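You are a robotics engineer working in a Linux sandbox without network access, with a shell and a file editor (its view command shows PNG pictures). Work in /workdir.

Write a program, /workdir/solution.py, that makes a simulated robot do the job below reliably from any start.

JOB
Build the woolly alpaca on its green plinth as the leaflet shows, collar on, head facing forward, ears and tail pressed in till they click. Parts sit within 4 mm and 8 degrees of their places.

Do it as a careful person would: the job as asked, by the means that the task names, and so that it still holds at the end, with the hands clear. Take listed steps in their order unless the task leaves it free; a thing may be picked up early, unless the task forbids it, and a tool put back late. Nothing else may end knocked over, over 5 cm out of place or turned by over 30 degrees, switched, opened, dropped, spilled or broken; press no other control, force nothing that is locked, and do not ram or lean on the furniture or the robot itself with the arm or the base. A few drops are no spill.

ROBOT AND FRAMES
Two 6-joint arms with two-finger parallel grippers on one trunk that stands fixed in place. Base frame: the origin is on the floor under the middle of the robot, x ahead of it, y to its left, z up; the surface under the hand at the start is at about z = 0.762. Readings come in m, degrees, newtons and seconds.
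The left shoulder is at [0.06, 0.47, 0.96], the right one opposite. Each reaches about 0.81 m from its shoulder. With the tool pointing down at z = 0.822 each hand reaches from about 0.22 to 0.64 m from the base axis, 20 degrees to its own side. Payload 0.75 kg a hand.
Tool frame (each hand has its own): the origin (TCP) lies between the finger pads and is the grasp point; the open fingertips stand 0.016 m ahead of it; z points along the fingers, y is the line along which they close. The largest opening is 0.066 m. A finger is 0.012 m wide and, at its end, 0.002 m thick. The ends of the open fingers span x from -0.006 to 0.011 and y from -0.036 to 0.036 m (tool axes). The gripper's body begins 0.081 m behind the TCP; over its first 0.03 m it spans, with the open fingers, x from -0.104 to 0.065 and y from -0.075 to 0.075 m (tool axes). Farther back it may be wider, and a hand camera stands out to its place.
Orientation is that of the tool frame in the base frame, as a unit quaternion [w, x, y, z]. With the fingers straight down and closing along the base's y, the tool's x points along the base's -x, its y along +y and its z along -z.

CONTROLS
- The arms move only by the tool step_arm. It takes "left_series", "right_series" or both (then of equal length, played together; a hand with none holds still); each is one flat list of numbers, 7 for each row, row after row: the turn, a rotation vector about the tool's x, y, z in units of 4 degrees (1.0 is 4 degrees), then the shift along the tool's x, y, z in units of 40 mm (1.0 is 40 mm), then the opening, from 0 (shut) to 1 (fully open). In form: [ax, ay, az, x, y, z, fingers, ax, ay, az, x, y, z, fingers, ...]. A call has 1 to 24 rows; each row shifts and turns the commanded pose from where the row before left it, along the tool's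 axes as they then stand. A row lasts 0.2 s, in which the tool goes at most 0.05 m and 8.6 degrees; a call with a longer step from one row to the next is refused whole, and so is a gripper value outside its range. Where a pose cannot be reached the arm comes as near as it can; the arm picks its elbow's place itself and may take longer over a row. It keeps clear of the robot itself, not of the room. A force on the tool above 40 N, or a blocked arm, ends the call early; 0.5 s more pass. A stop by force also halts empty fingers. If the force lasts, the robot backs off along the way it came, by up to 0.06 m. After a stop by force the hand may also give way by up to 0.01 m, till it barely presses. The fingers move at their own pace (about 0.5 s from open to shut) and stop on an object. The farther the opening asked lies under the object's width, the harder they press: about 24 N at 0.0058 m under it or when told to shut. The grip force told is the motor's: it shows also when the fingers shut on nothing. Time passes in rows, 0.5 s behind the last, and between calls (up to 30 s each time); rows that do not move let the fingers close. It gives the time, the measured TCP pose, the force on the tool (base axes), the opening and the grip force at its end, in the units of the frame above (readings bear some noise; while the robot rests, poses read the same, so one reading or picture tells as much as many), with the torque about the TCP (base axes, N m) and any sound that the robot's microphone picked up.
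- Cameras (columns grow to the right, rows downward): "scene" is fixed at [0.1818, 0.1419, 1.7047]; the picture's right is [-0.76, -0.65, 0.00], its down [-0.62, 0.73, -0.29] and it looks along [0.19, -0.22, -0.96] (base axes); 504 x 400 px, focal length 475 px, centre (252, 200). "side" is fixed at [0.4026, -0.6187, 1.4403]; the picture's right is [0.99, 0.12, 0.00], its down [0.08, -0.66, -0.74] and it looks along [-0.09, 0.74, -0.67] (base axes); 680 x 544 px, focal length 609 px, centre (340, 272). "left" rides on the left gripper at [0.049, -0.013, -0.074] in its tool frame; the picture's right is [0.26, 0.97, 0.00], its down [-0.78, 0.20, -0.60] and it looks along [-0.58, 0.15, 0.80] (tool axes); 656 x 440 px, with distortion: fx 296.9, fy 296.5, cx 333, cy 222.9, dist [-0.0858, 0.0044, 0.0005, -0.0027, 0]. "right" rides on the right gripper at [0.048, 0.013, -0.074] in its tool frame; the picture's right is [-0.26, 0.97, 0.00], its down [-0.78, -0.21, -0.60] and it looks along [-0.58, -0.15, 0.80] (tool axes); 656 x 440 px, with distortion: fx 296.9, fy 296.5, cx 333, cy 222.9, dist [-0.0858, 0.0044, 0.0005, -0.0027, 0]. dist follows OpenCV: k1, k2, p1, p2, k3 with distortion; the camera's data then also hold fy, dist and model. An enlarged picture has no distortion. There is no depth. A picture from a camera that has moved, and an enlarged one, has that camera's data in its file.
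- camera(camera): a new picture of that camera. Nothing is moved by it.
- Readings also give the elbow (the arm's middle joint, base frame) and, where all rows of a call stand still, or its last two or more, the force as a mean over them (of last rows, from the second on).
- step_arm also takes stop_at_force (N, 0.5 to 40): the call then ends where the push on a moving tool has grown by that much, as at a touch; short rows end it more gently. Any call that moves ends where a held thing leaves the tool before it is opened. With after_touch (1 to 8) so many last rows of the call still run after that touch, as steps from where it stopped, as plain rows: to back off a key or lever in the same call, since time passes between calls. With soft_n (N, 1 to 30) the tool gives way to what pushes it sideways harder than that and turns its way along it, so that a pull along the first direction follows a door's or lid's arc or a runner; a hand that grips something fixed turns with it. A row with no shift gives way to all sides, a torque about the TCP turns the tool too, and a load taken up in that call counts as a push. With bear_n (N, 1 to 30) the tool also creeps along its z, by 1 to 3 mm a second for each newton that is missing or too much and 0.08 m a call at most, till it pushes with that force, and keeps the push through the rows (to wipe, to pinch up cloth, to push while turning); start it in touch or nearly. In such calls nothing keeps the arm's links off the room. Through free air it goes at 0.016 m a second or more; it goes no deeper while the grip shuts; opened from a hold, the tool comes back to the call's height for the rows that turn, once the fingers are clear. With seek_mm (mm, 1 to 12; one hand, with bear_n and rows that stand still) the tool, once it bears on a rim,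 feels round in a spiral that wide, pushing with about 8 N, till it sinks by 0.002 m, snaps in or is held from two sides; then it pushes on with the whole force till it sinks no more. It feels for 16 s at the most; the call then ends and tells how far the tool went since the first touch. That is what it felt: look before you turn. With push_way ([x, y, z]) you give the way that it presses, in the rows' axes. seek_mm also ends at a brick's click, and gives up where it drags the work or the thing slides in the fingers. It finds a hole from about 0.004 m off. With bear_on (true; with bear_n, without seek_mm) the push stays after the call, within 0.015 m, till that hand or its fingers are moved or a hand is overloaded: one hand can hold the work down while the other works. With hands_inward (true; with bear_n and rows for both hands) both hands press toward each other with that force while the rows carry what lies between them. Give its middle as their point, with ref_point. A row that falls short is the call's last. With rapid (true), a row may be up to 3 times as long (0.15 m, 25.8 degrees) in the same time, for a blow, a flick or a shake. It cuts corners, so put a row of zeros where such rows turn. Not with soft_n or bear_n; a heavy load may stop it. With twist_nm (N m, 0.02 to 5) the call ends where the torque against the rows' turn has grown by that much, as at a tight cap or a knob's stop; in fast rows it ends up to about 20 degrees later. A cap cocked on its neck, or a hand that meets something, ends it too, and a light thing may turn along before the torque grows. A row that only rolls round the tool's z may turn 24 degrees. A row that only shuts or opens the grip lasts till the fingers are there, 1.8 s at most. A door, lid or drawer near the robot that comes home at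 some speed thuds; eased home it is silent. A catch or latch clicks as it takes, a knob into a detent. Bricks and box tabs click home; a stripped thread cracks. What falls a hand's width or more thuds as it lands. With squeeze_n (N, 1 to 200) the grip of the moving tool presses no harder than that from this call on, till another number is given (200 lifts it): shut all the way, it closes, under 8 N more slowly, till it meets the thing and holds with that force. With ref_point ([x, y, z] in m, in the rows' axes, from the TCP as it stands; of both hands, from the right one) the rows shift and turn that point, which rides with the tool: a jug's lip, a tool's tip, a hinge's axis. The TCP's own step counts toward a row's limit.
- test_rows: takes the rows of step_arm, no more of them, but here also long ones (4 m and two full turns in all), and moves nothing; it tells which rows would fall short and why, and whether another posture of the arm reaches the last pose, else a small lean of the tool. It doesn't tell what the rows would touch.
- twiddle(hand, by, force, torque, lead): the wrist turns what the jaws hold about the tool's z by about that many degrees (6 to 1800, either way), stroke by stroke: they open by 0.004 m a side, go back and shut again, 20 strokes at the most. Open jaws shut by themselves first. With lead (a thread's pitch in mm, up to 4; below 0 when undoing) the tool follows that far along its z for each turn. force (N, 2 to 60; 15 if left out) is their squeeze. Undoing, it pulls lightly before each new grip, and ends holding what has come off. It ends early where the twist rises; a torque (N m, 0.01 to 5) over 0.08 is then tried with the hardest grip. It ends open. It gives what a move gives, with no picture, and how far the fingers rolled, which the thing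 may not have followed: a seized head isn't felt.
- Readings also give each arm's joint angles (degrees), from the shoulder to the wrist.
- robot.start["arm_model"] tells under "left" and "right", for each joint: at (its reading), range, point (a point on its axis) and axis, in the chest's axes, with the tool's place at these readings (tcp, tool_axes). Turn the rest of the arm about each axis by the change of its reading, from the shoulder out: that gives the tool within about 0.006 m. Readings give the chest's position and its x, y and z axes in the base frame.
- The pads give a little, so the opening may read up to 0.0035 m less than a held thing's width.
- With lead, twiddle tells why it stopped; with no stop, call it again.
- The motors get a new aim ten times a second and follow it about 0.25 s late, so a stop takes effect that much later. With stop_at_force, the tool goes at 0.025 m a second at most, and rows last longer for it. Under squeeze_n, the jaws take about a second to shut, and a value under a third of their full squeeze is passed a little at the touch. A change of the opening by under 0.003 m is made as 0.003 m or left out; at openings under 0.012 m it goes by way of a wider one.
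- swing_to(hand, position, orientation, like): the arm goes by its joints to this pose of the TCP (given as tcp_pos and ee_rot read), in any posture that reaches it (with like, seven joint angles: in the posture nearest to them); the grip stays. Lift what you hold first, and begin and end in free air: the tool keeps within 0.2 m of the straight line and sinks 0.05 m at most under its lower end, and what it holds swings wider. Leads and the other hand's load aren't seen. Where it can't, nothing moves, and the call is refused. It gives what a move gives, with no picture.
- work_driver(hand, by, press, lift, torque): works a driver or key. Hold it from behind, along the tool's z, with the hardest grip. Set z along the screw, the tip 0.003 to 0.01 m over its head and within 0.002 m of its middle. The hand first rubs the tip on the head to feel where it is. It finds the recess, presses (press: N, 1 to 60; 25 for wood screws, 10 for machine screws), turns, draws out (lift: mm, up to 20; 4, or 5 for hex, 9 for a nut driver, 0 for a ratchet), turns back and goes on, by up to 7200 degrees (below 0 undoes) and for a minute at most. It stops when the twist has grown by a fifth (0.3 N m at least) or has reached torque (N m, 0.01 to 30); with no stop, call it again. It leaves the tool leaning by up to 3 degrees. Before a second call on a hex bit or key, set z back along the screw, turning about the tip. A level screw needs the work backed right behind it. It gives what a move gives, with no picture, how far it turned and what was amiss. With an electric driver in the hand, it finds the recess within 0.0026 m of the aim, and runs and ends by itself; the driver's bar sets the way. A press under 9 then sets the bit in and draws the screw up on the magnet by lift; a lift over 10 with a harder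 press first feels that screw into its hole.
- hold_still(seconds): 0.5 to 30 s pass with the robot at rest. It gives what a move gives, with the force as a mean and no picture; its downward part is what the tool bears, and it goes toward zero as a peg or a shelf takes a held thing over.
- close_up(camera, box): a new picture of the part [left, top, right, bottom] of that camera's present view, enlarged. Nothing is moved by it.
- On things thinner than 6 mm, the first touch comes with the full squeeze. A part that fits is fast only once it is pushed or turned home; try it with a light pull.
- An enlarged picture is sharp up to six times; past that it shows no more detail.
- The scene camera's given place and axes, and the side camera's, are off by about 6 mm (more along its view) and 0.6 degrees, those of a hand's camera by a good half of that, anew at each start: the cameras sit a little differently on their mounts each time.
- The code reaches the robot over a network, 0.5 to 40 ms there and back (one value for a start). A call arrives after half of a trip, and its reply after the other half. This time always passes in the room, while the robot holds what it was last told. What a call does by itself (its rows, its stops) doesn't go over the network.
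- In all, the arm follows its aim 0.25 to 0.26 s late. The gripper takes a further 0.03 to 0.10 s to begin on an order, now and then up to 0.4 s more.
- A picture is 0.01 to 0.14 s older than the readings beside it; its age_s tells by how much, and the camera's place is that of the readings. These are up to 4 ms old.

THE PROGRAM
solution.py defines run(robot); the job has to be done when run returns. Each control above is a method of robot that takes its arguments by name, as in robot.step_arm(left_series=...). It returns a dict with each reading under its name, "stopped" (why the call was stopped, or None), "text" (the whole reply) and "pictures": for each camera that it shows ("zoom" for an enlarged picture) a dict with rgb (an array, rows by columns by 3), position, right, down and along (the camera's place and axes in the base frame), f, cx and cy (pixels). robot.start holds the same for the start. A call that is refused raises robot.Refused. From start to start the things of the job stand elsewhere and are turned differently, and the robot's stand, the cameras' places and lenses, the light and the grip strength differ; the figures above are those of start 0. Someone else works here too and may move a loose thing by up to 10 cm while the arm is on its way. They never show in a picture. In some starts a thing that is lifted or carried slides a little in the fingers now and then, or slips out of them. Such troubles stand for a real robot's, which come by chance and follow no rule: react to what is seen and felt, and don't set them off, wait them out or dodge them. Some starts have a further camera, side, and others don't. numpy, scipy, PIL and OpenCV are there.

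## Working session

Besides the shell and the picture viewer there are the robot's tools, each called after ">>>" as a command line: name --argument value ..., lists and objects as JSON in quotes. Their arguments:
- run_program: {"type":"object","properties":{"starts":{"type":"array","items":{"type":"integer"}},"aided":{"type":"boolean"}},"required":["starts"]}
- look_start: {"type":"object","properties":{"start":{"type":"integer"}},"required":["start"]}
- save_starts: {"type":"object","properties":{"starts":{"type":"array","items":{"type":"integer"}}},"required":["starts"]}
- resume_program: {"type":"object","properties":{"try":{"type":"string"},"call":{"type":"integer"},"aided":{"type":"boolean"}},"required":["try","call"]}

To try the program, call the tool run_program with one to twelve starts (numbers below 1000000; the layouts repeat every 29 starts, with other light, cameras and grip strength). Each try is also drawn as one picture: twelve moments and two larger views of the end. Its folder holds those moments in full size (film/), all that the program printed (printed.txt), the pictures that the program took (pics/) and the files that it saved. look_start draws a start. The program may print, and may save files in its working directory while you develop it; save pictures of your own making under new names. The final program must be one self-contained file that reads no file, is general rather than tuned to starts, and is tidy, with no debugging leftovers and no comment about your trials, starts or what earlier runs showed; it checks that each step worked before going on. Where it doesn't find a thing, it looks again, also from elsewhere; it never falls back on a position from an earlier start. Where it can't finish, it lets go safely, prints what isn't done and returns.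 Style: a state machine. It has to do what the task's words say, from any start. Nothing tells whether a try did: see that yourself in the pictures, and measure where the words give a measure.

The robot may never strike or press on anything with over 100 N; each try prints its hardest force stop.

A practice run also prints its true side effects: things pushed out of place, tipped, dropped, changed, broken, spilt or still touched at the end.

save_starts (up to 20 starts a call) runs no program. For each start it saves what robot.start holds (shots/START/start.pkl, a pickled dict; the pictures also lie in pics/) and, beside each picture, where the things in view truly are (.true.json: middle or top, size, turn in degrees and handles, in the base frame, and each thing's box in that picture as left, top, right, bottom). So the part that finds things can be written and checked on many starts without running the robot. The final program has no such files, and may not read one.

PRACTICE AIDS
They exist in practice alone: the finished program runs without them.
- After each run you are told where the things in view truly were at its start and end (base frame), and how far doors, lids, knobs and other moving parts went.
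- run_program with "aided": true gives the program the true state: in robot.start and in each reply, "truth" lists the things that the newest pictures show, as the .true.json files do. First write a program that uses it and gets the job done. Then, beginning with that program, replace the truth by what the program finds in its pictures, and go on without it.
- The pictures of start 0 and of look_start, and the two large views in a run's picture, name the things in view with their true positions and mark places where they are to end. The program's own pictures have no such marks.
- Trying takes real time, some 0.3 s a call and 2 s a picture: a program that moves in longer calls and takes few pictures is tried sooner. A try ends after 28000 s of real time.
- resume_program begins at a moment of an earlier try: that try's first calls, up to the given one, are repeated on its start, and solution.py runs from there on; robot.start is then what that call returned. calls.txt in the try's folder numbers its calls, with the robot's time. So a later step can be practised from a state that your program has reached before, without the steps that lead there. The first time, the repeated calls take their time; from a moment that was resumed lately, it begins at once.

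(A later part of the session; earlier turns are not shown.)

```bash
cd /workdir && cat src/h_job.py
```

```text
# ----------------------------------------------------------------------------------------------
# The job
# ----------------------------------------------------------------------------------------------

PRESS_FORCES = (6, 11, 15, 18, 21, 24, 27, 30)
WRIGGLES = (0, 0, 1 / 3, -1 / 3, 2 / 3, -2 / 3, 1, -1)
EAR_SHOULDER = 19.8 * MM * UP
FINGER_EDGES = np.array([(-3.5, 0, 11.5), (9.5, 0, 11.5)]) * MM
MOST_MISSES, MOST_TRIES, MOST_SURVEYS, MOST_STATES = 6, 14, 30, 900


class State(Enum):
    SURVEY = auto()
    FORESEE = auto()
    EXAMINE = auto()
    CHOOSE = auto()
    REACH = auto()
    TAKE = auto()
    CARRY = auto()
    ALIGN = auto()
    INSERT = auto()
    PRESS = auto()
    RELEASE = auto()
    CHECK = auto()
    RECOVER = auto()
    INSPECT = auto()
    GIVE_UP = auto()
    DONE = auto()


def offset_from(seat, part):
    """How far the part's leading point is from its place in the seat, and by what angle the part is askew."""
    entry = np.array(HANDLING[part.name].entry) * MM
    local = inverse(seat_pose(seat)) @ part.world
    askew = norm(rot_log(local[:3, :3])) if HANDLING[part.name].turns == 1 else angle_between(local[:3, 2], UP)
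    return apply(local, entry) - entry, askew


class Job:
    """Builds the alpaca: each state is a method that gives the next one."""

    def __init__(self, robot):
        self.place = Workplace(robot)
        self.seated, self.tries, self.surveys, self.inspections = {}, Counter(), 0, 0
        self.part = self.grasp = self.setting = self.eye = None
        self.misses, self.leeway, self.within_reach = 0, 0.0, {}

    @property
    def arm(self):
        return self.grasp.arm

    @property
    def holding(self):
        return self.grasp is not None and self.arm.held is not None

    def run(self):
        state = State.SURVEY
        for count in itertools.count():
            if state is State.DONE:
                return
            if count >= MOST_STATES:
                state = State.GIVE_UP
            try:
                state = getattr(self, state.name.lower())()
            except (Halted, self.place.robot.Refused):
                state = State.DONE if state is State.GIVE_UP else State.RECOVER

    # What is to be done

    def open_steps(self):
        """The steps that are not done: the kind of part, and its free seats."""
        steps = []
        for name, base, holes in STEPS:
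            taken = [seat.local[:3, 3] for seat in self.seated.values() if seat.name == name]
            free = [hole for hole in holes if all(norm(np.array(hole) * MM - place) > MM for place in taken)]
            if free:
                steps.append((name, seats_on(name, self.place.named(base)[0], free)))
        return steps

    def loose(self, name):
        return [t for t in self.place.named(name) if t not in self.seated]

    def planner(self, part, leeway=0.0):
        return Planner(part, self.place.things, self.place.arms, self.leeway + leeway)

    def stages(self, seat):
        """Supposes a part in the seat. Gives for each later one how awkward its seat is, that seat, and what stands then."""
        things = [t for t in self.place.things if t.name not in HANDLING or t in self.seated]
        built = {seat.name: Frame(seat.name, seat.local, seat.base, SHAPES[seat.name])}
        things.append(built[seat.name])
        for name, seats in self.open_steps():
            seats = [s._replace(base=built.get(s.base.name, s.base)) for s in seats
                     if name != "leg" and (name != seat.name or norm((s.local - seat.local)[:3, 3]) > MM)]
            while seats:
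                planner = Planner(Frame(name, shape=SHAPES[name]), things, self.place.arms)
                costs = [min((option[0] for option in planner.suitable([s])), default=10) for s in seats]
                hardest = seats.pop(int(np.argmax(costs)))
                yield max(costs), hardest, list(things)
                built[name] = Frame(name, hardest.local, hardest.base, SHAPES[name])
                things.append(built[name])

    def ranked(self, name, seats):
        """The seats, those first that leave the most room for what comes later."""
        if name == "leg":
            source = np.mean([middle(t) for t in self.loose(name)], axis=0)
            shoulder = min((arm.origin for arm in self.place.arms), key=lambda origin: norm(origin - source))
            return sorted(seats, key=lambda seat: -norm(seat_pose(seat)[:3, 3] - shoulder))
        return sorted(seats, key=lambda seat: sum(stage[0] for stage in self.stages(seat)) if len(seats) > 1 else 0)

    def uncertain(self, step):
        """The parts for later steps that are not known to stay within reach while the alpaca grows."""
        return [t for t in self.place.things if t.name in HANDLING and t.name not in ("leg", "body", step)
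                and t.parent is None and self.tries[t, "foreseen"] < 6
                and norm(middle(t) - self.within_reach.get((t, step), 0)) > 0.008]

    def neighbours(self, part, within):
        """The loose parts near the part, nearest first."""
        points = apply(part.world, part.shape.cloud(4))
        gaps = {t: Solids([t]).distances(points, within).min() for t in self.place.things
                if t.name in HANDLING and t is not part and t.parent is None}
        return sorted((t for t, gap in gaps.items() if gap < within), key=gaps.get)

    def burden(self, part):
        """The loose parts that lie on the part."""
        return [t for t in self.neighbours(part, 3 * MM)
                if t.name in SMALL and raised(t) > 3 * MM and middle(t)[2] > middle(part)[2] + 3 * MM]

    def options(self, name, seats):
        """Ways to get on with a step, the best first: cost, grasp, setting and part."""
        parts = [t for t in self.loose(name) if t not in self.place.lost]
        begun = [t for t in parts if t.parent is seats[0].base]
        if begun:
            parts, seats = begun[:1], [min(seats, key=lambda seat: norm((seat.local - begun[0].local)[:3, 3])
                                           + 0.01 * offset_from(seat, begun[0])[1])]
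        free = [t for t in parts if not self.burden(t)]
        for seat in self.ranked(name, seats):
            for limit in (7.0, 14.0):
                yield min(((*self.planner(t).direct([seat], limit), t) for t in free),
                          key=lambda option: option[0], default=(0, None))
                for part in free if self.tries[name, "moved"] < 2 * len(parts) + 3 and limit < 10 else ():
                    yield *self.planner(part).detour([seat], self.place.free_spots(part)), part
        for part in parts:
            for thing in self.burden(part) + self.neighbours(part, 0.035):
                yield *self.planner(thing).detour([], self.place.free_spots(thing)), thing

    # Looking at the work

    def look_at_part(self, radius):
        """Looks at the part from the hand that is to take it; tells whether it is there."""
        part = self.part
        return self.place.shows_part(self.place.snap(self.arm, ball(apply(part.world, hub(part)), radius)), part)

    def miss_part(self):
        """Notes that the part is not where it was thought to be; gives the next state."""
        if self.part.parent is None:
            self.place.mirages.append((self.part.name, apply(self.part.world, hub(self.part))))
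            self.place.lose(self.part)
        return State.SURVEY

    def upset(self):
        """Whether the pictures have shown that something was moved."""
        self.tries["upset"] += self.place.upset
        return self.place.upset and self.tries["upset"] < MOST_TRIES

    def look_at_work(self, seat=None):
        """Looks at the part, and at the mouth of a seat, from its hand and from the watching one."""
        place, handling = self.place, HANDLING[self.part.name]
        points, targets = [ball(p, 0.012) for p in apply(self.part.world, self.part.shape.cloud(20))], [self.part]
        if seat is not None and seat.base is not TABLE:
            points.append(ball(apply(seat_pose(seat), (handling.entry + handling.mouth * UP) * MM), 0.03))
            targets.insert(0, seat.base.chain()[-1])
        if self.holding:
            place.belief.loosen(self.part, 0.04 * jolt(self.part))
        shots = [place.snap(self.arm, np.vstack(points))]
        if self.eye is not None and seat is not None:
            shots.append(place.snap(self.eye, np.vstack(points), 6))
        return place.study(shots, targets)

    def seat_is_there(self, scores):
        base = self.setting.seat.base
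        seen = [scores[t] for t in self.place.family(base.chain()[-1]) if t in scores and t is not self.part]
        return base is TABLE or (bool(seen) and scores.get(base, max(seen)) > FOUND)

    def hold(self):
        """The present hold, as the pictures have shown it."""
        return self.grasp.hold._replace(pose=inverse(self.part.local))

    def aim(self, height):
        """The tool's goal, and its leading point, for the part that high above its seat."""
        goal = shifted(seat_pose(self.setting.seat, self.setting.turn), height * UP) @ inverse(self.part.local)
        entry = self.grasp.hold.grip if self.setting.seat.base is TABLE else np.array(HANDLING[self.part.name].entry) * MM
        return goal, apply(self.part.local, entry)

    def height(self):
        return -self.arm.miss(*self.aim(0.0))[2]

    def mouth(self):
        return 0.0 if self.setting.seat.base is TABLE else HANDLING[self.part.name].mouth * MM

    def slipped_out(self):
        return self.arm.width < 0.35 * self.grasp.hold.width * MM

    def take_by_tip(self):
        """Takes a standing ear by its tapering tip, where the fingers cannot slide down it."""
        arm, standing, tool = self.arm, self.part.world, self.arm.tool.world
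        shift = apply(standing, EAR_SHOULDER) - min(apply(tool, FINGER_EDGES), key=lambda point: point[2])
        for drop in 0.0, 3 * MM, shift[2]:
            arm.grip(self.setting.opening)
            goal = shifted(tool, shift - drop * UP)
            arm.rise(arm.miss(goal, FINGERTIP)[2] - 2 * MM, 0.008)
            arm.settle(goal, FINGERTIP, 0.8 * MM, tries=5, push=0)
            arm.grip(0)
            if arm.width > 4 * MM:
                break
            arm.rise(0.006, 0.006)
        self.part.local = inverse(arm.tool.world) @ standing

    def put_back(self):
        """Lets the part go where it was taken from."""
        arm = self.arm
        self.place.travel(arm, self.grasp.hover)
        arm.line(arm.pose_at(self.grasp.angles)[:3, 3] + 3 * MM * UP - arm.tool.world[:3, 3], 0.012)
        arm.grip(self.grasp.opening)
        arm.held = None
        self.place.lose(self.part)
        arm.line(0.04 * UP, 0.015)

    # The states

    def survey(self):
        """Finds out where everything is: from overhead, and from the hands for what that doesn't show."""
        place = self.place
        self.surveys, self.eye = self.surveys + 1, None
        if self.surveys > MOST_SURVEYS:
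            return State.GIVE_UP
        if self.holding:
            place.travel(self.arm, self.grasp.hover)
        for arm in sorted(place.arms, key=lambda a: -a.tool.world[2, 3]) * 2:
            place.park(arm)
        place.take_stock(place.survey_shot())
        for arm in place.arms:
            if arm not in place.calibrated and place.named("plinth")[0] not in place.lost:
                place.calibrate(arm)
        wanted = [t for t in place.lost if t.parent is None and (t.name != "parts rack" or self.surveys == 1)
                  and self.tries[t, "sought"] < 3]
        if wanted:
            self.tries.update((t, "sought") for t in wanted)
            place.sweep(wanted)
        self.seated, place.upset = {t: seat for t, seat in self.seated.items() if t.parent is seat.base}, False
        if len(place.calibrated) < len(place.arms):
            return State.SURVEY
        return State.CARRY if self.holding else State.CHOOSE

    def foresee(self):
        """Moves a loose part now, if the grown alpaca would make it hard to take when its turn comes."""
        steps = self.open_steps()
        seat = self.ranked(*next(step for step in steps if step[0] != "leg"))[0]
        stages = {stage[1].name: stage[1:] for stage in self.stages(seat)}
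        for part in self.uncertain(steps[0][0]):
            seat, things = stages.get(part.name, (None, []))
            later = Planner(part, things, self.place.arms, -2 * MM)
            cost = 0 if seat is None or self.burden(part) else later.easiest(7)
            if cost > 2 and (cost >= 7 or cost > self.planner(part, -2 * MM).easiest(7) + 2):
                self.part = part
                self.tries[part, "foreseen"] += 1
                if not self.tries[part, "examined"]:
                    return State.EXAMINE
                _, grasp, setting = self.planner(part).detour([seat], self.place.free_spots(part), later)
                if grasp:
                    self.grasp, self.setting = grasp, setting
                    return State.REACH
            self.within_reach[part, steps[0][0]] = middle(part)
        return State.CHOOSE

    def examine(self):
        """Looks closely at a part that seems hard to take; it may not lie as it was seen from afar."""
        self.tries[self.part, "examined"] += 1
        return State.CHOOSE if self.place.confirm(self.part) else self.miss_part()

    def choose(self):
        """Picks the next part, and the way to bring it to its seat or to a better place on the table."""
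        steps = self.open_steps()
        if not steps:
            return State.INSPECT
        name, seats = steps[0]
        self.leeway = np.clip(0.5 * (self.tries[name, len(seats)] - 2), 0, 2) * MM
        if self.upset():
            return State.SURVEY
        if seats[0].base not in self.place.lost and self.uncertain(name):
            return State.FORESEE
        self.tries[name, len(seats)] += 1
        if self.tries[name, len(seats)] > MOST_TRIES:
            return State.GIVE_UP
        if seats[0].base not in self.place.lost:
            for option in self.options(name, seats):
                if option[1] is not None:
                    _, self.grasp, self.setting, self.part = option
                    if self.tries[self.part, "failed"] > 2 * self.tries[self.part, "examined"] + 1:
                        return State.EXAMINE
                    self.tries[name, "moved"] += self.setting.seat.base is TABLE
                    return State.REACH
        parts = [t for t in self.loose(name) if t not in self.place.lost]
        if not parts or self.tries[name, len(seats)] % 2 == 0:
            return State.SURVEY
        self.part = min(parts, key=lambda part: self.tries[part, "examined"])
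        return State.EXAMINE

    def reach(self):
        """Brings the open hand over the part, and down around it."""
        place, arm, part, hold = self.place, self.arm, self.part, self.grasp.hold
        self.eye, arm.opening = None, self.grasp.opening
        if clearance(arm, self.grasp.angles, arm.opening, Solids(place.other(arm).limbs), tips=False) < 0.02:
            place.park(place.other(arm))
        place.travel(arm, self.grasp.hover)
        place.belief.loosen(part, 0.05 * jolt(part))
        if not self.look_at_part(0.06):
            return self.miss_part()
        if self.upset():
            return State.SURVEY
        for above in (0.012, 0.0):
            goal = part.world @ hold.pose
            angles = arm.posture_near(goal, arm.angles)
            if angles is None or self.planner(part, 0.9 * MM).try_grasp(arm, hold, angles)[1] is None:
                arm.line(0.025 * UP)
                return State.CHOOSE
            if above and not (arm.settle(shifted(goal, above * UP), FINGERTIP, 1.5 * MM)
                              and self.look_at_part(0.04)):
                return State.RECOVER
        arm.settle(shifted(goal, 0.006 * UP), FINGERTIP, 1.2 * MM, 0.008, 4)
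        arm.settle(goal, FINGERTIP, 1.1 * MM, 0.004, 3, push=0)
        miss = arm.miss(goal, FINGERTIP)
        return State.TAKE if norm(miss[:2]) < 2.7 * MM and miss[2] > -4.5 * MM else State.RECOVER

    def take(self):
        """Shuts the fingers, checks that they hold the part, and lifts it clear."""
        place, arm, part, hold = self.place, self.arm, self.part, self.grasp.hold
        arm.grip(0)
        if self.slipped_out() or not -5 * MM < arm.width - hold.width * MM < 3.5 * MM:
            arm.grip(self.grasp.opening)
            place.belief.loosen(part, jolt(part))
            return State.RECOVER
        carrier, arm.held, arm.clicked, self.misses = part.parent, part, False, 0
        part.hang_on(arm.tool)
        part.local = shifted(part.local, (0, -apply(part.local, hold.grip)[1], 0))
        place.belief.restart(part, 0.2 * jolt(part))
        if carrier is not None:
            place.belief.loosen(carrier.chain()[-1], 0.15 * jolt(carrier.chain()[-1]))
        if carrier is self.setting.seat.base and self.height() < self.mouth() - 4 * MM:
            return State.INSERT
        arm.rise(0.006 if carrier is None else 0.018, 0.005)
        arm.line(max(arm.pose_at(self.grasp.hover)[2, 3] - arm.tool.world[2, 3], 0.02) * UP)
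        self.look_at_work()
        return State.RECOVER if self.slipped_out() else State.CARRY

    def carry(self):
        """Takes the part over its seat, with the other hand posted to watch."""
        place, arm, seat = self.place, self.arm, self.setting.seat
        planner = self.planner(self.part)
        seats = [seat] if seat.base not in place.lost and self.misses <= MOST_MISSES else []
        self.setting = (planner.setting(arm, self.hold(), seats)[1]
                        or planner.put_down(arm, self.hold(), place.free_spots(self.part, 12)))
        if self.setting is None:
            self.put_back()
            return State.SURVEY
        seat, eye, handling = self.setting.seat, place.other(arm), HANDLING[self.part.name]
        mouth = apply(seat_pose(seat), (handling.entry + (handling.mouth + 8) * UP) * MM)
        pegs = [apply(leg.world, (0, 0, 0.068)) for leg in place.named("leg")]
        points = np.array(pegs) if seat.name == "body" else ball(mouth, 0.005)
        postures = [self.setting.angles, self.setting.hover]
        self.eye = eye if seat.base is not TABLE and place.watch(eye, arm, postures, points) else None
        if self.eye is None:
            place.park(eye)
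        place.travel(arm, self.setting.hover)
        return State.ALIGN

    def align(self):
        """Lines the part up just above the mouth of its seat, by what the two cameras show."""
        arm, seat = self.arm, self.setting.seat
        for above in (0.007, 0.003) if seat.base is not TABLE else (0.004,):
            scores = self.look_at_work(seat)
            if self.slipped_out():
                return State.RECOVER
            if not self.seat_is_there(scores) or self.upset():
                arm.line(0.03 * UP)
                return State.SURVEY
            angles = arm.posture_near(self.aim(0.0)[0], arm.angles)
            if angles is None or norm(arm.miss(*self.aim(0.0))[3:]) > 6 * DEG and self.misses < 4:
                self.misses += 1
                arm.line(0.015 * UP)
                return State.CARRY
            arm.settle(*self.aim(self.mouth() + above), max(0.2 * above, 0.6 * MM))
        return State.INSERT

    def insert(self):
        """Lowers the part in short, light moves, and wriggles it where it sticks. Where it stays on the rim, it is
        lifted and lined up anew; one that stands firm in the mouth is let go, to settle by itself."""
        arm, mouth, stalls, turn = self.arm, self.mouth(), 0, self.setting.turn
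        for _ in range(50):
            height = self.height()
            wriggle = HANDLING[self.part.name].wriggle * DEG * (2.5 * MM < height < mouth - 1.2 * MM)
            if height < 0.7 * MM or stalls >= (len(WRIGGLES) if wriggle else 3):
                break
            stride = 0.0022 if height > mouth - 5 * MM else 0.004 if height < 0.02 else 0.008
            turn = turn if stalls else self.setting.turn
            self.setting = self.setting._replace(turn=turn + WRIGGLES[stalls] * wriggle)
            arm.nudge(*self.aim(max(height - stride, -MM)), push=min(0.01 + 0.8 * stalls, 3))
            stalls = stalls + 1 if height - self.height() < 0.25 * min(stride, height) else 0
        self.setting = self.setting._replace(turn=turn if stalls else self.setting.turn)
        if self.slipped_out():
            return State.RECOVER
        firm = self.part.name in ("neck", "body", "head") and self.misses >= 2
        if mouth and self.height() > mouth - (1.2 * MM if firm else 4 * MM):
            self.misses += 1
            arm.settle(*self.aim(max(mouth, self.height()) + 4 * MM), 1.5 * MM, tries=2, push=0)
            return State.ALIGN if self.misses <= MOST_MISSES else State.CARRY
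        return State.PRESS if self.part.name in SMALL and mouth else State.RELEASE

    def press(self):
        """Presses an ear or the tail straight down, harder and harder, till it clicks."""
        arm = self.arm
        if self.part.name == "ear":
            self.take_by_tip()
        for force in PRESS_FORCES:
            if arm.clicked or self.height() < -9 * MM:
                break
            arm.nudge(*self.aim(self.height() - MM), push=force)
        arm.nudge(*self.aim(self.height()), push=0)
        return State.RELEASE

    def release(self):
        """Opens the fingers and draws them straight up, or back from under a part that stands on an edge."""
        place, arm, part, seat = self.place, self.arm, self.part, self.setting.seat
        arm.grip(self.setting.opening)
        part.hang_on(None if seat.base is TABLE else seat.base)
        arm.held = None
        if seat.name == "edge":
            arm.line(-0.045 * arm.tool.world[:3, 2], 0.008)
            arm.line(0.03 * UP)
            part.local = toppled(part)
            place.belief.restart(part, jolt(part))
            return State.SURVEY
        if seat.base is TABLE:
            part.local = seat_pose(seat, self.setting.turn)
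        else:
            part.local = seat.local
            if arm.clicked and part.name in SMALL:
                self.seated[part] = seat
            place.belief.loosen(seat.base.chain()[-1], 0.06 * jolt(seat.base.chain()[-1]))
        place.belief.restart(part, (0.01 if arm.clicked else 0.3) * jolt(part))
        arm.rise(0.014, 0.007)
        arm.line(max(arm.pose_at(self.setting.hover)[2, 3] - arm.tool.world[2, 3] + 0.01, 0.025) * UP)
        return State.CHECK

    def check(self):
        """Looks whether the part sits where it should; an ear or the tail has to have clicked, too."""
        part, seat = self.part, self.setting.seat
        if self.look_at_work(seat).get(part, 0) < FOUND and not self.place.confirm(part):
            self.place.lose(part)
            return State.SURVEY
        if seat.base is not TABLE and part not in self.seated:
            offset, askew = offset_from(seat, part)
            self.tries[part, "set"] += 1
            if norm(offset) < 2.5 * MM and askew < 6 * DEG and (part.name not in SMALL or self.tries[part, "set"] > 3):
                self.seated[part] = seat
        return State.CHOOSE

    def recover(self):
        """After a stop, a slip or a miss: gets the hand clear, and finds out how things stand."""
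        self.tries["recover"] += 1
        if self.grasp is None or self.tries["recover"] > 4 * MOST_TRIES:
            return State.SURVEY if self.grasp is None else State.GIVE_UP
        arm = self.arm
        arm.failures.append(self.setting.angles if self.holding and self.setting else self.grasp.angles)
        self.tries[self.part, "failed"] += 1
        if self.holding:
            arm.grip(0)
        if self.holding and self.slipped_out():
            arm.held, arm.opening = None, self.grasp.opening
            self.place.lose(self.part)
        if arm.tool.world[2, 3] < TABLE_Z + 0.3:
            arm.rise(0.012, 0.006)
            arm.line(0.04 * UP)
        return State.SURVEY

    def inspect(self):
        """Looks the finished alpaca over from both sides, and parks the arms."""
        place, centre, scores = self.place, middle(self.place.named("body")[0]) + 0.02 * UP, {}
        self.inspections += 1
        views = [(swing, elevation, 0, 0.28) for elevation in (30, 45) for swing in (0, 20, -20)]
        for arm in place.arms:
            if place.view(arm, centre, views):
                place.belief.loosen(arm.tool, spread(1.5, 0.6))
                for part, score in place.study([place.snap(arm, ball(centre, 0.14))], place.named("plinth")).items():
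                    scores[part] = max(score, scores.get(part, 0))
        gone = [part for part in self.seated if scores.get(part, 0) < FOUND + 0.1 and not place.confirm(part)]
        off = [part for part, seat in self.seated.items()
               if norm(offset_from(seat, part)[0]) > 3.5 * MM or offset_from(seat, part)[1] > 7 * DEG]
        if (gone or off) and self.inspections < 3:
            for part in gone:
                place.lose(part)
            for part in off:
                del self.seated[part]
            return State.SURVEY
        for arm in place.arms * 2:
            place.park(arm)
        if gone or off:
            print("Not done: these parts may not sit right:", ", ".join(part.name for part in gone + off))
        return State.DONE

    def give_up(self):
        """Puts down what is held, parks the arms and tells what is missing."""
        print("Not done:", ", ".join(name for name, _ in self.open_steps()) or "the last inspection")
        if self.holding:
            self.put_back()
        for arm in self.place.arms * 2:
            self.place.park(arm)
        return State.DONE


def run(robot):
    Job(robot).run()
```

```bash
cd /workdir && cat src/g_senses.py
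```

```text
# ----------------------------------------------------------------------------------------------
# The workplace: what stands where, how to look at it, and how to get about in it
# ----------------------------------------------------------------------------------------------

PARKED = np.radians([-11.7, -40.7, 120.0, 0.0, 100.2, -11.7])
FOUND, SURE = 0.5, 0.78
ENLARGED = 4
KIT = ("plinth", "body", "leg rack", "parts rack", "head", "leaflet", "collar", "neck", "tail", "ear", "ear")


def middle(thing):
    return apply(thing.world, (thing.shape.corners.min(0) + thing.shape.corners.max(0)) / 2)


def zoom_box(lens, size, camera, points, most):
    """The part of a camera's picture that holds the points, enlarged at most so many times."""
    pixels, depth = project(lens, camera.world, points)
    size = np.array(size, float)
    pixels = np.clip(pixels[depth > 0.02], 0, size) if (depth > 0.02).any() else np.array([(0, 0), size])
    low, high = pixels.min(0), pixels.max(0)
    half = size / 2 * np.clip(((high - low) / size).max(), 1 / most, 0.999)
    centre = np.clip((low + high) / 2, half + 0.01, size - half - 0.01)
    return [float(v) for v in (*(centre - half), *(centre + half))]


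def ball(centre, radius):
    return centre + radius * np.vstack([np.eye(3), -np.eye(3)])


def jolt(thing):
    """By how much a thing may have been displaced unseen."""
    pivot = thing.local[:3, :3] @ hub(thing)
    if thing.parent is None:
        return rest_doubt(thing, 4)
    if thing.parent.name == "tool":
        return without_spin(thing, spread((3.5, 0.3, 3.5), 14 if thing.name == "tail" else (3, 11, 3), pivot))
    return spread((1, 1, 4), 4)


class Workplace:
    """The things on the table and the two arms, as far as the pictures have shown them."""

    def __init__(self, robot):
        self.robot, self.belief, self.random = robot, Belief(), np.random.default_rng(0)
        self.arms = [Arm(robot, hand, self.belief) for hand in HANDS]
        picture = robot.start["pictures"]["scene"]
        self.lens, self.size = {k: v for k, v in picture.items() if k != "rgb"}, picture["rgb"].shape[1::-1]
        self.overhead = Frame("scene", camera_pose(picture))
        self.belief.restart(self.overhead, spread(9, 0.7))
        self.kit, self.clutter = [Frame(name, shape=SHAPES[name]) for name in KIT], []
        for hole in RACK_HOLES:
            self.kit.append(Frame("leg", pose(p=np.array(hole) * MM), self.named("leg rack")[0], SHAPES["leg"]))
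            self.belief.restart(self.kit[-1], spread((0.3, 0.3, 0.1), 0.6))
        self.lost, self.mirages, self.calibrated, self.upset = set(self.kit), [], set(), False

    @property
    def things(self):
        return [t for t in self.kit if t not in self.lost] + self.clutter

    def named(self, name):
        return [t for t in self.kit if t.name == name]

    def family(self, thing):
        """The thing and all that it carries."""
        return [thing] + [t for t in self.kit if thing in t.chain()[1:]]

    def other(self, arm):
        return self.arms[arm is self.arms[0]]

    def blockers(self):
        return self.things + [limb for arm in self.arms for limb in arm.limbs]

    def obstacles(self, arm):
        return Solids([t for t in self.things if t is not arm.held] + self.other(arm).limbs + [STAND])

    def lose(self, thing):
        thing.hang_on(None)
        self.lost |= set(self.family(thing))

    # Pictures

    def snap(self, arm, points, most=4.0):
        """A picture of the points from the arm's camera."""
        box = zoom_box(arm.lens, arm.size, arm.camera, points, most)
        picture = self.robot.close_up(camera=arm.hand, box=box)["pictures"]["zoom"]
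        arm.read_picture(picture)
        return Shot(picture, arm.camera)

    def survey_shot(self):
        """The whole work area from overhead, pieced together from enlarged pictures of one exposure."""
        whole = self.robot.camera(camera="scene")["pictures"]["scene"]["rgb"]
        tile = np.array(self.size) // ENLARGED
        area = [(x, y, TABLE_Z) for x in np.linspace(*AREA[:, 0], 12) for y in np.linspace(*AREA[:, 1], 16)]
        cells = np.clip(project(self.lens, self.overhead.world, area)[0] // tile, 0, ENLARGED - 1).astype(int)
        rgb = cv2.resize(whole, None, fx=ENLARGED, fy=ENLARGED, interpolation=cv2.INTER_CUBIC)
        for cell in np.unique(cells, axis=0):
            box = [int(v) for v in (*(cell * tile), *((cell + 1) * tile))]
            picture = self.robot.close_up(camera="scene", box=box)["pictures"]["zoom"]
            left, top = cell * self.size
            patch = rgb[top:top + self.size[1], left:left + self.size[0]]
            gain = cv2.blur(patch + np.float32(2), (25, 25)) / cv2.blur(picture["rgb"] + np.float32(2), (25, 25))
            patch[:] = np.clip(picture["rgb"] * gain, 0, 255)
        return Shot(dict(picture, rgb=rgb, cx=picture["cx"] + left, cy=picture["cy"] + top), self.overhead)

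    # Keeping track of known things

    def refit(self, shots, thing, score):
        """Fits the thing afresh from guesses all around, as if it had been jolted; leaves it there if that is better."""
        covariance, family = self.belief.covariance.copy(), [t for t in self.family(thing) if t not in self.lost]
        self.belief.loosen(thing, jolt(thing))
        fit = Fit(self.belief, shots, family, self.blockers(), [thing])
        best = score + 0.05, None
        firm = Solids([t for t in self.things if t.name in FLAT and t not in family and thing.parent is None])
        for k in range(14):
            fit.jump(self.random.multivariate_normal(np.zeros(6), fit.prior * (k > 0), method="eigh"))
            if k % 2 == 0:
                fit.lock_on(40)
            merit = fit.run(6).agreement() - 0.004 * fit.strain()
            if merit > best[0] and firm.distances(bulk_of(thing), MM).min() > -1.5 * MM:
                best = merit, fit.change
            if best[0] > SURE + 0.04:
                break
        if best[1] is None:
            self.belief.covariance = covariance
            fit.undo()
        else:
            fit.jump(best[1])

    def study(self, shots, targets=()):
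        """Corrects the belief by the shots. Gives, for each thing that they show enough of, how well it matched,
        and notes it as an upset if something else has plainly been moved."""
        blockers, scores = self.blockers(), {}
        things = [t for t in self.things if t.name in SHAPES and t.name != "leaflet"
                  and (t.name not in SMALL or t.parent is not None or t in targets)
                  and any(s.shows(apply(t.world, t.shape.cloud(20))).any() for s in shots)]
        for attempt in range(4):
            if not things:
                break
            fit = Fit(self.belief, shots, things, blockers).run()
            scores.update({t: fit.agreement(t) for t in things if fit.seen(t) >= 16})
            self.upset |= any(t.parent is None and t not in targets and fit.seen(t) >= 40 and scores[t] < 0.12
                              for t in things)
            doubtful = [t for t in targets if t in things and scores.get(t, 1) < SURE]
            wrong = [t for t in things if scores.get(t, 1) < FOUND - 0.05]
            if doubtful and attempt == 0:
                fit.undo()
                for target in doubtful:
                    self.refit(shots, target, scores[target])
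            elif wrong:
                fit.undo()
                things = [t for t in things if t not in wrong]
            else:
                fit.keep()
                break
        for part in self.things:
            if part.name in SMALL and part.parent is None:
                if lies_flat(part):
                    yaw, spot = heading(part.world[:3, 2]), apply(part.world, hub(part))
                    part.local = resting(part, *RESTS[part.name][0][:2], yaw, spot)
                part.local = shifted(part.local, max(-raised(part) - 0.7 * MM, 0) * UP)
        return scores

    # Finding lost things

    def try_place(self, shots, search, others, guess, unusual):
        """Fits the searched thing from a guess at its place; gives its score, its evidence and the open fit."""
        thing, family = search.thing, search.family
        thing.local, doubt = guess, 0
        if thing.name in HANDLING:
            rise = lift_clear(thing, Solids([t for t in others if t.name in FLAT]), shots[0].camera.world[:3, 3])
            doubt = 0.2 * np.outer(rise, rise) + spread(0, 6) * rise.any()
            unusual = unusual and not rise.any()
        self.belief.restart(thing, rest_doubt(thing, 25) + doubt)
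        fit = Fit(self.belief, shots, family, others + family).run(4 if thing.name in SMALL else 8)
        edges, tint = (float(v[0, 0]) for v in search.merits(0, Solids(others + family), 200, 3))
        score = tint * (0.6 * fit.agreement() + 0.4 * min(edges / 0.6, 1)) - 0.004 * fit.strain() - 0.1 * unusual
        if thing.name in HANDLING and not is_plausible(thing, Solids([t for t in others if t in self.things])):
            score = 0.0
        return score, (score - 0.33) * fit.seen(), fit

    def locate(self, shot, thing, rests, least):
        """Searches the shot for a lost thing at rest. If it scores the least, it is taken up with its place."""
        family, last, best = self.family(thing), thing.local, (0.0, 0.0, None)
        others = [t for t in self.blockers() if t not in family and (t.name != "unseen" or shot.camera is self.overhead)]
        search = Search(shot, family, others)
        mirages = [place for name, place in self.mirages if name == thing.name and shot.camera is self.overhead]
        for guess in search.guesses(rests, 16):
            if all(norm(apply(guess[0], hub(thing)) - place) > 0.015 for place in mirages):
                score, evidence, fit = self.try_place([shot], search, others, *guess)
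                fit.undo()
                best = max(best, (evidence, score, guess), key=lambda option: option[0])
        if best[1] < least:
            thing.local = last
            return best[1]
        self.try_place([shot], search, others, *best[2])[2].keep()
        self.lost -= set(family)
        self.clutter = [t for t in self.clutter
                        if t.name != "unseen" or Solids([t]).distances(middle(thing)[None], MM)[0] > 0]
        return best[1]

    def sockets(self, part):
        """The free seats, and for a leg the free holes of its rack, in which the part may stand."""
        places = [step[1:] for step in STEPS if step[0] == part.name] + [("leg rack", RACK_HOLES)] * (part.name == "leg")
        seats = [seat for base, holes in places for seat in seats_on(part.name, self.named(base)[0], holes)]
        return [seat for seat in seats if seat.base not in self.lost and all(
            norm((t.world - seat_pose(seat))[:3, 3]) > 8 * MM for t in self.named(part.name) if t not in self.lost)]

    def locate_in_socket(self, shot, part):
        """Looks whether a lost part stands in a socket. If it does, it is taken up with its place."""
        family, last = self.family(part), part.local
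        for seat in self.sockets(part):
            part.parent, part.local = seat.base, seat.local
            self.belief.restart(part, 0.1 * jolt(part))
            fit = Fit(self.belief, [shot], family, self.blockers() + family).run(3)
            if fit.seen() >= 16 and fit.agreement() - 0.004 * fit.strain() > FOUND + 0.12:
                fit.keep()
                self.lost -= set(family)
                return
            fit.undo()
        part.parent, part.local = None, last

    def find_lost(self, shot):
        """Searches the shot for all that is lost, the large and plain things first."""
        for thing in self.kit:
            if thing.name == "collar" and shot.camera is self.overhead and not self.calibrated:
                self.clutter = find_clutter(shot, [t for t in self.kit if t not in self.lost])
            if thing in self.lost and thing.parent is None and self.calibrated:
                self.locate_in_socket(shot, thing)
            rests = RESTS[thing.name]
            if thing in self.lost and thing.parent is None and thing.name not in SMALL and len(rests) > 1:
                self.locate(shot, thing, rests[:1], SURE - 0.06)
            if thing in self.lost and thing.parent is None:
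                self.locate(shot, thing, rests, FOUND + 0.1 * (thing.name in ("ear", "leg")))

    def take_stock(self, shot):
        """Checks every thing against a wide shot, and searches it for those that are not where they were.
        Parts that seem to be gone from their sockets are then looked at closely."""
        for _ in range(2):
            scores = self.study([shot], [t for t in self.things if t.parent is None and t.name in SHAPES])
            for thing, score in scores.items():
                if thing.parent is None and score < FOUND - 0.05:
                    self.lose(thing)
            lost = set(self.lost)
            self.find_lost(shot)
            if all(len(self.family(t)) == 1 for t in lost - self.lost):
                break
        for part in sorted(scores, key=lambda t: len(t.chain())):
            if scores[part] < 0.25 and part not in self.lost and part.parent is not None and part.parent in self.kit:
                if not self.calibrated or not self.confirm(part):
                    self.lose(part)

    def vantages(self, spot):
        """The views of a spot on the table that a free hand can take: the arm, its readings and its camera's place."""
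        solids = Solids(self.things + [STAND])
        for arm, swing, elevation in itertools.product(self.arms, (0, 35, -35, 70, -70), (75, 55, 35)):
            T = viewing_pose(arm, spot, heading(spot - arm.origin) + swing * DEG, elevation * DEG, 0.24)
            cost, angles = best_posture(arm, T)
            if arm.held is None and cost < 8 and clearance(arm, angles, arm.width, solids) > ROOM - MM:
                yield arm, angles, (T @ arm.camera.local)[:3, 3]

    def sweep(self, wanted):
        """Looks over the table with the hands' cameras till the wanted things are found: first near where they
        were, and where the overhead camera doesn't see."""
        cells = np.array([(x, y, TABLE_Z + 0.007) for x in np.arange(0.2, 0.66, 0.02) for y in np.arange(-0.32, 0.35, 0.02)])
        cells[Solids([t for t in self.things if t.name in FLAT]).distances(cells, MM) < 0, 2] += 0.023
        solids = Solids(self.things)
        cells = cells[solids.distances(cells, MM) > 0]
        near = np.linalg.norm(cells[:, None] - cells, axis=2) < 0.075
        gaps = np.min([np.linalg.norm((cells - middle(t))[:, :2], axis=1) for t in wanted], axis=0)
        chances = (np.exp(-(gaps / 0.1) ** 2) + 0.03) * (1 + 5 * solids.hide(cells, self.overhead.world[:3, 3]))
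        for _ in range(14):
            if self.lost.isdisjoint(wanted):
                return
            k = np.argmax(near @ chances + 8 * chances)
            views = [(near[k] & ~solids.hide(cells, eye, 3 * MM), arm, angles) for arm, angles, eye in self.vantages(cells[k])]
            if views:
                seen, arm, angles = max(views, key=lambda view: view[0] @ chances)
                self.travel(arm, angles)
                shot = self.snap(arm, ball(cells[k], 0.1), 1.8)
                self.study([shot])
                self.find_lost(shot)
                chances[seen] *= 0.12
            chances[near[k]] *= 0.5

    # Getting about

    def travel(self, arm, goal):
        """Takes the arm through free air to the readings, with the other one out of its way."""
        load = None if arm.held is None else apply(arm.held.local, arm.held.shape.cloud(8))
        if clearance(arm, goal, arm.width, Solids(self.other(arm).limbs), tips=False) < 0.012:
            self.park(self.other(arm))
        path, room = find_way(arm, goal, self.obstacles(arm), load)
        if room < 0 and self.park(self.other(arm), insist=False):
            path, room = find_way(arm, goal, self.obstacles(arm), load)
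        if room < -0.012:
            raise Halted("no way through")
        arm.follow(path)

    def park(self, arm, insist=True):
        """Folds an empty arm away, out of the overhead camera's view; tells whether it moved."""
        if arm.held is not None or norm(arm.angles - PARKED) < 8 * DEG:
            return False
        path, room = find_way(arm, PARKED, self.obstacles(arm))
        if room < (-0.012 if insist else 0):
            return False
        arm.follow(path)
        return True

    def view(self, arm, target, views, thing=None):
        """Goes to the first that it can of some views (swing, elevation, roll, distance) of the target; for a thing,
        to those first that show the most of it. Tells whether it did."""
        bearing = heading(target - arm.origin)
        poses = [viewing_pose(arm, target, bearing + swing * DEG, elevation * DEG, distance, roll * DEG)
                 for swing, elevation, roll, distance in views]
        if thing is not None:
            screens, points = Solids([t for t in self.things if t is not thing]), apply(thing.world, thing.shape.cloud(6))
            poses.sort(key=lambda T: round(5 * screens.hide(points, apply(T, arm.camera.local[:3, 3])).mean()))
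        for T in poses:
            angles = min(arm.postures(T), key=lambda q: abs(q[3]), default=None)
            if angles is not None and clearance(arm, angles, arm.width, Solids(self.things + [STAND])) > ROOM - MM:
                if clearance(arm, angles, arm.width, self.obstacles(arm)) < ROOM - MM:
                    self.park(self.other(arm))
                if clearance(arm, angles, arm.width, self.obstacles(arm)) > ROOM - MM:
                    self.travel(arm, angles)
                    return True
        return False

    def lay_anew(self, shot, ear, score):
        """An ear looks much the same end for end, and tilted or flat. Lays it flat, either way round, if the shot
        shows it better so; gives its score."""
        best = score + (0.04 if lies_flat(ear) else -0.04), score, ear.local
        spot = shot.on_level(shot.project(apply(ear.world, hub(ear)))[0], TABLE_Z + 6 * MM)[0]
        for yaw in heading(ear.world[:3, 2]) + np.array([0, math.pi]):
            ear.local = resting(ear, *RESTS["ear"][0][:2], yaw, spot)
            self.belief.restart(ear, jolt(ear))
            score = self.study([shot], [ear]).get(ear, 0)
            if score > best[0] and norm(apply(ear.world, hub(ear)) - spot) < 0.012:
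                best = score + 0.04, score, ear.local
        ear.local = best[2]
        self.belief.restart(ear, 0.1 * jolt(ear))
        return best[1]

    def shows_part(self, shot, part):
        """Studies a close shot of the part; tells whether the part is there, or None if the shot can't tell."""
        root = part.chain()[-1]
        scores = self.study([shot], list(dict.fromkeys([root, part])))
        if part not in scores:
            return None
        if part.name == "ear" and part is root and raised(part) < 6 * MM and scores[part] < SURE - 0.08:
            return self.lay_anew(shot, part, scores[part]) > FOUND + 0.03
        return scores[part] > FOUND + 0.08 * (part.name != "tail") and scores.get(root, 1) > FOUND - 0.1

    def confirm(self, part):
        """Looks closely at a part, with the other hand too if need be; gives false if the looks speak against it."""
        elevations, verdict = (75, 62, 50) if part.parent is None else (35, 20, 55), True
        views = [(swing, elevation, 0, 0.2) for elevation in elevations for swing in (0, 30, -30)]
        for thing in part.chain():
            self.belief.loosen(thing, (0.3 if thing is part else 0.1) * jolt(thing))
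        for arm in sorted(self.arms, key=lambda arm: norm(middle(part) - arm.origin)):
            if arm.held is None and self.view(arm, middle(part), views, part):
                shown = self.shows_part(self.snap(arm, ball(middle(part), 0.07)), part)
                if shown:
                    return True
                verdict &= shown is None
        return verdict

    def lock_on(self, arm, shot, things):
        """Fits the things to a wide shot from the arm's camera, however that is rolled; tells whether they match."""
        fit, best = Fit(self.belief, [shot], things, self.blockers()), (0.0, None)
        fit.sample()
        doubt = np.mean([fit.doubt(match) for match in fit.matches] or [0])
        for spin in (0, 2.5, -2.5, 5, -5, 7.5, -7.5, 10, -10) if doubt > 3 else (0,):
            fit.undo()
            arm.linkage.displace(arm.linkage.errors, np.radians([0, 0, 0, 0, 0, spin]))
            if doubt > 3:
                fit.resume().lock_on(min(3.5 * doubt, 75))
            best = max(best, (fit.run(6).agreement(), fit.change), key=lambda pair: pair[0])
            if best[0] > SURE:
                break
        if best[0] < FOUND + 0.1:
            fit.undo()
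            return False
        fit.jump(best[1])
        fit.run(3).keep()
        return True

    def calibrate(self, arm):
        """Looks at the kit from several postures, which shows how the arm and its camera truly sit."""
        kit, good = [t for t in self.things if t.name in SHAPES and t.name not in SMALL + ("leaflet",)], 0
        centre = np.mean([middle(t) for t in kit if t.name in ("plinth", "body", "leg rack", "parts rack", "head")], 0)
        for view in ((0, 62, 0, 0.34), (12, 72, 65, 0.30), (-25, 42, 20, 0.29), (10, 50, -30, 0.27),
                     (-10, 76, -85, 0.29), (0, 70, -10, 0.26), (-12, 55, 45, 0.33), (5, 58, -55, 0.33)):
            if good < 6 and self.view(arm, centre, [view]):
                picture = self.robot.camera(camera=arm.hand)["pictures"][arm.hand]
                arm.read_picture(picture)
                good += self.lock_on(arm, Shot(picture, arm.camera), kit)
        if good >= 3:
            self.calibrated.add(arm)
        self.park(arm)

    def watch(self, eye, arm, postures, points):
        """Posts the idle arm where it sees the points from the side, clear of the other arm's postures."""
        focus, now, scenes = points.mean(0), arm.angles, []
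        for angles in postures:
            arm.set_angles(angles)
            scenes.append(Solids([t for t in self.things if t is not arm.held] + arm.limbs + [STAND]))
        rival = heading(focus - arm.camera.world[:3, 3])
        arm.set_angles(now)
        scenes.append(self.obstacles(eye))
        best = math.inf, None
        for swing, elevation, distance in itertools.product(range(-60, 61, 20), (15, 28, 42), (0.22, 0.28)):
            T = viewing_pose(eye, focus, heading(focus - eye.origin) + swing * DEG, elevation * DEG, distance)
            cost, angles = best_posture(eye, T)
            if cost < 6:
                camera = (T @ eye.camera.local)[:3, 3]
                cost = (0.3 * cost + 3 * scenes[-2].hide(points, camera).mean() + 5 * (distance - 0.22)
                        + abs(math.cos(heading(focus - camera) - rival)) + abs(elevation - 28) / 60
                        + 0.3 * norm(angles - eye.angles))
                if cost < best[0] and min(clearance(eye, angles, eye.width, s) for s in scenes) > 0.025:
                    best = cost, angles
        if best[1] is None:
            self.park(eye)
        elif norm(best[1] - eye.angles) > 4 * DEG:
            self.travel(eye, best[1])
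        return best[1] is not None

    def free_spots(self, part, count=7):
        """Roomy places on the table, amid the kit, to set a part down at; each with a cost."""
        others = [t for t in self.things if t is not part]
        hull = cv2.convexHull(np.float32([middle(t)[:2] for t in self.things if t.name in HANDLING or t.name in FLAT]))
        spots = np.array([(x, y, TABLE_Z + 0.008) for x in np.arange(0.27, 0.56, 0.01)
                          for y in np.arange(max(hull[:, 0, 1].min(), -0.22), 0.25, 0.01)])
        radius = np.linalg.norm(part.shape.corners - hub(part), axis=1).max()
        rooms = Solids(others + [STAND]).distances(spots, radius + 0.05) - radius
        outside = np.array([max(-cv2.pointPolygonTest(hull, tuple(s[:2]), True), 0) for s in spots])
        plinth = np.linalg.norm(spots - middle(self.named("plinth")[0]), axis=1)
        costs, found = (0.05 - rooms) * 60 + 25 * outside + 3 * plinth, []
        for k in np.argsort(costs):
            if len(found) < count and rooms[k] > 0.004 and all(norm(spots[k] - s) > 0.07 for _, s in found):
                found.append((costs[k], spots[k]))
        return found
```

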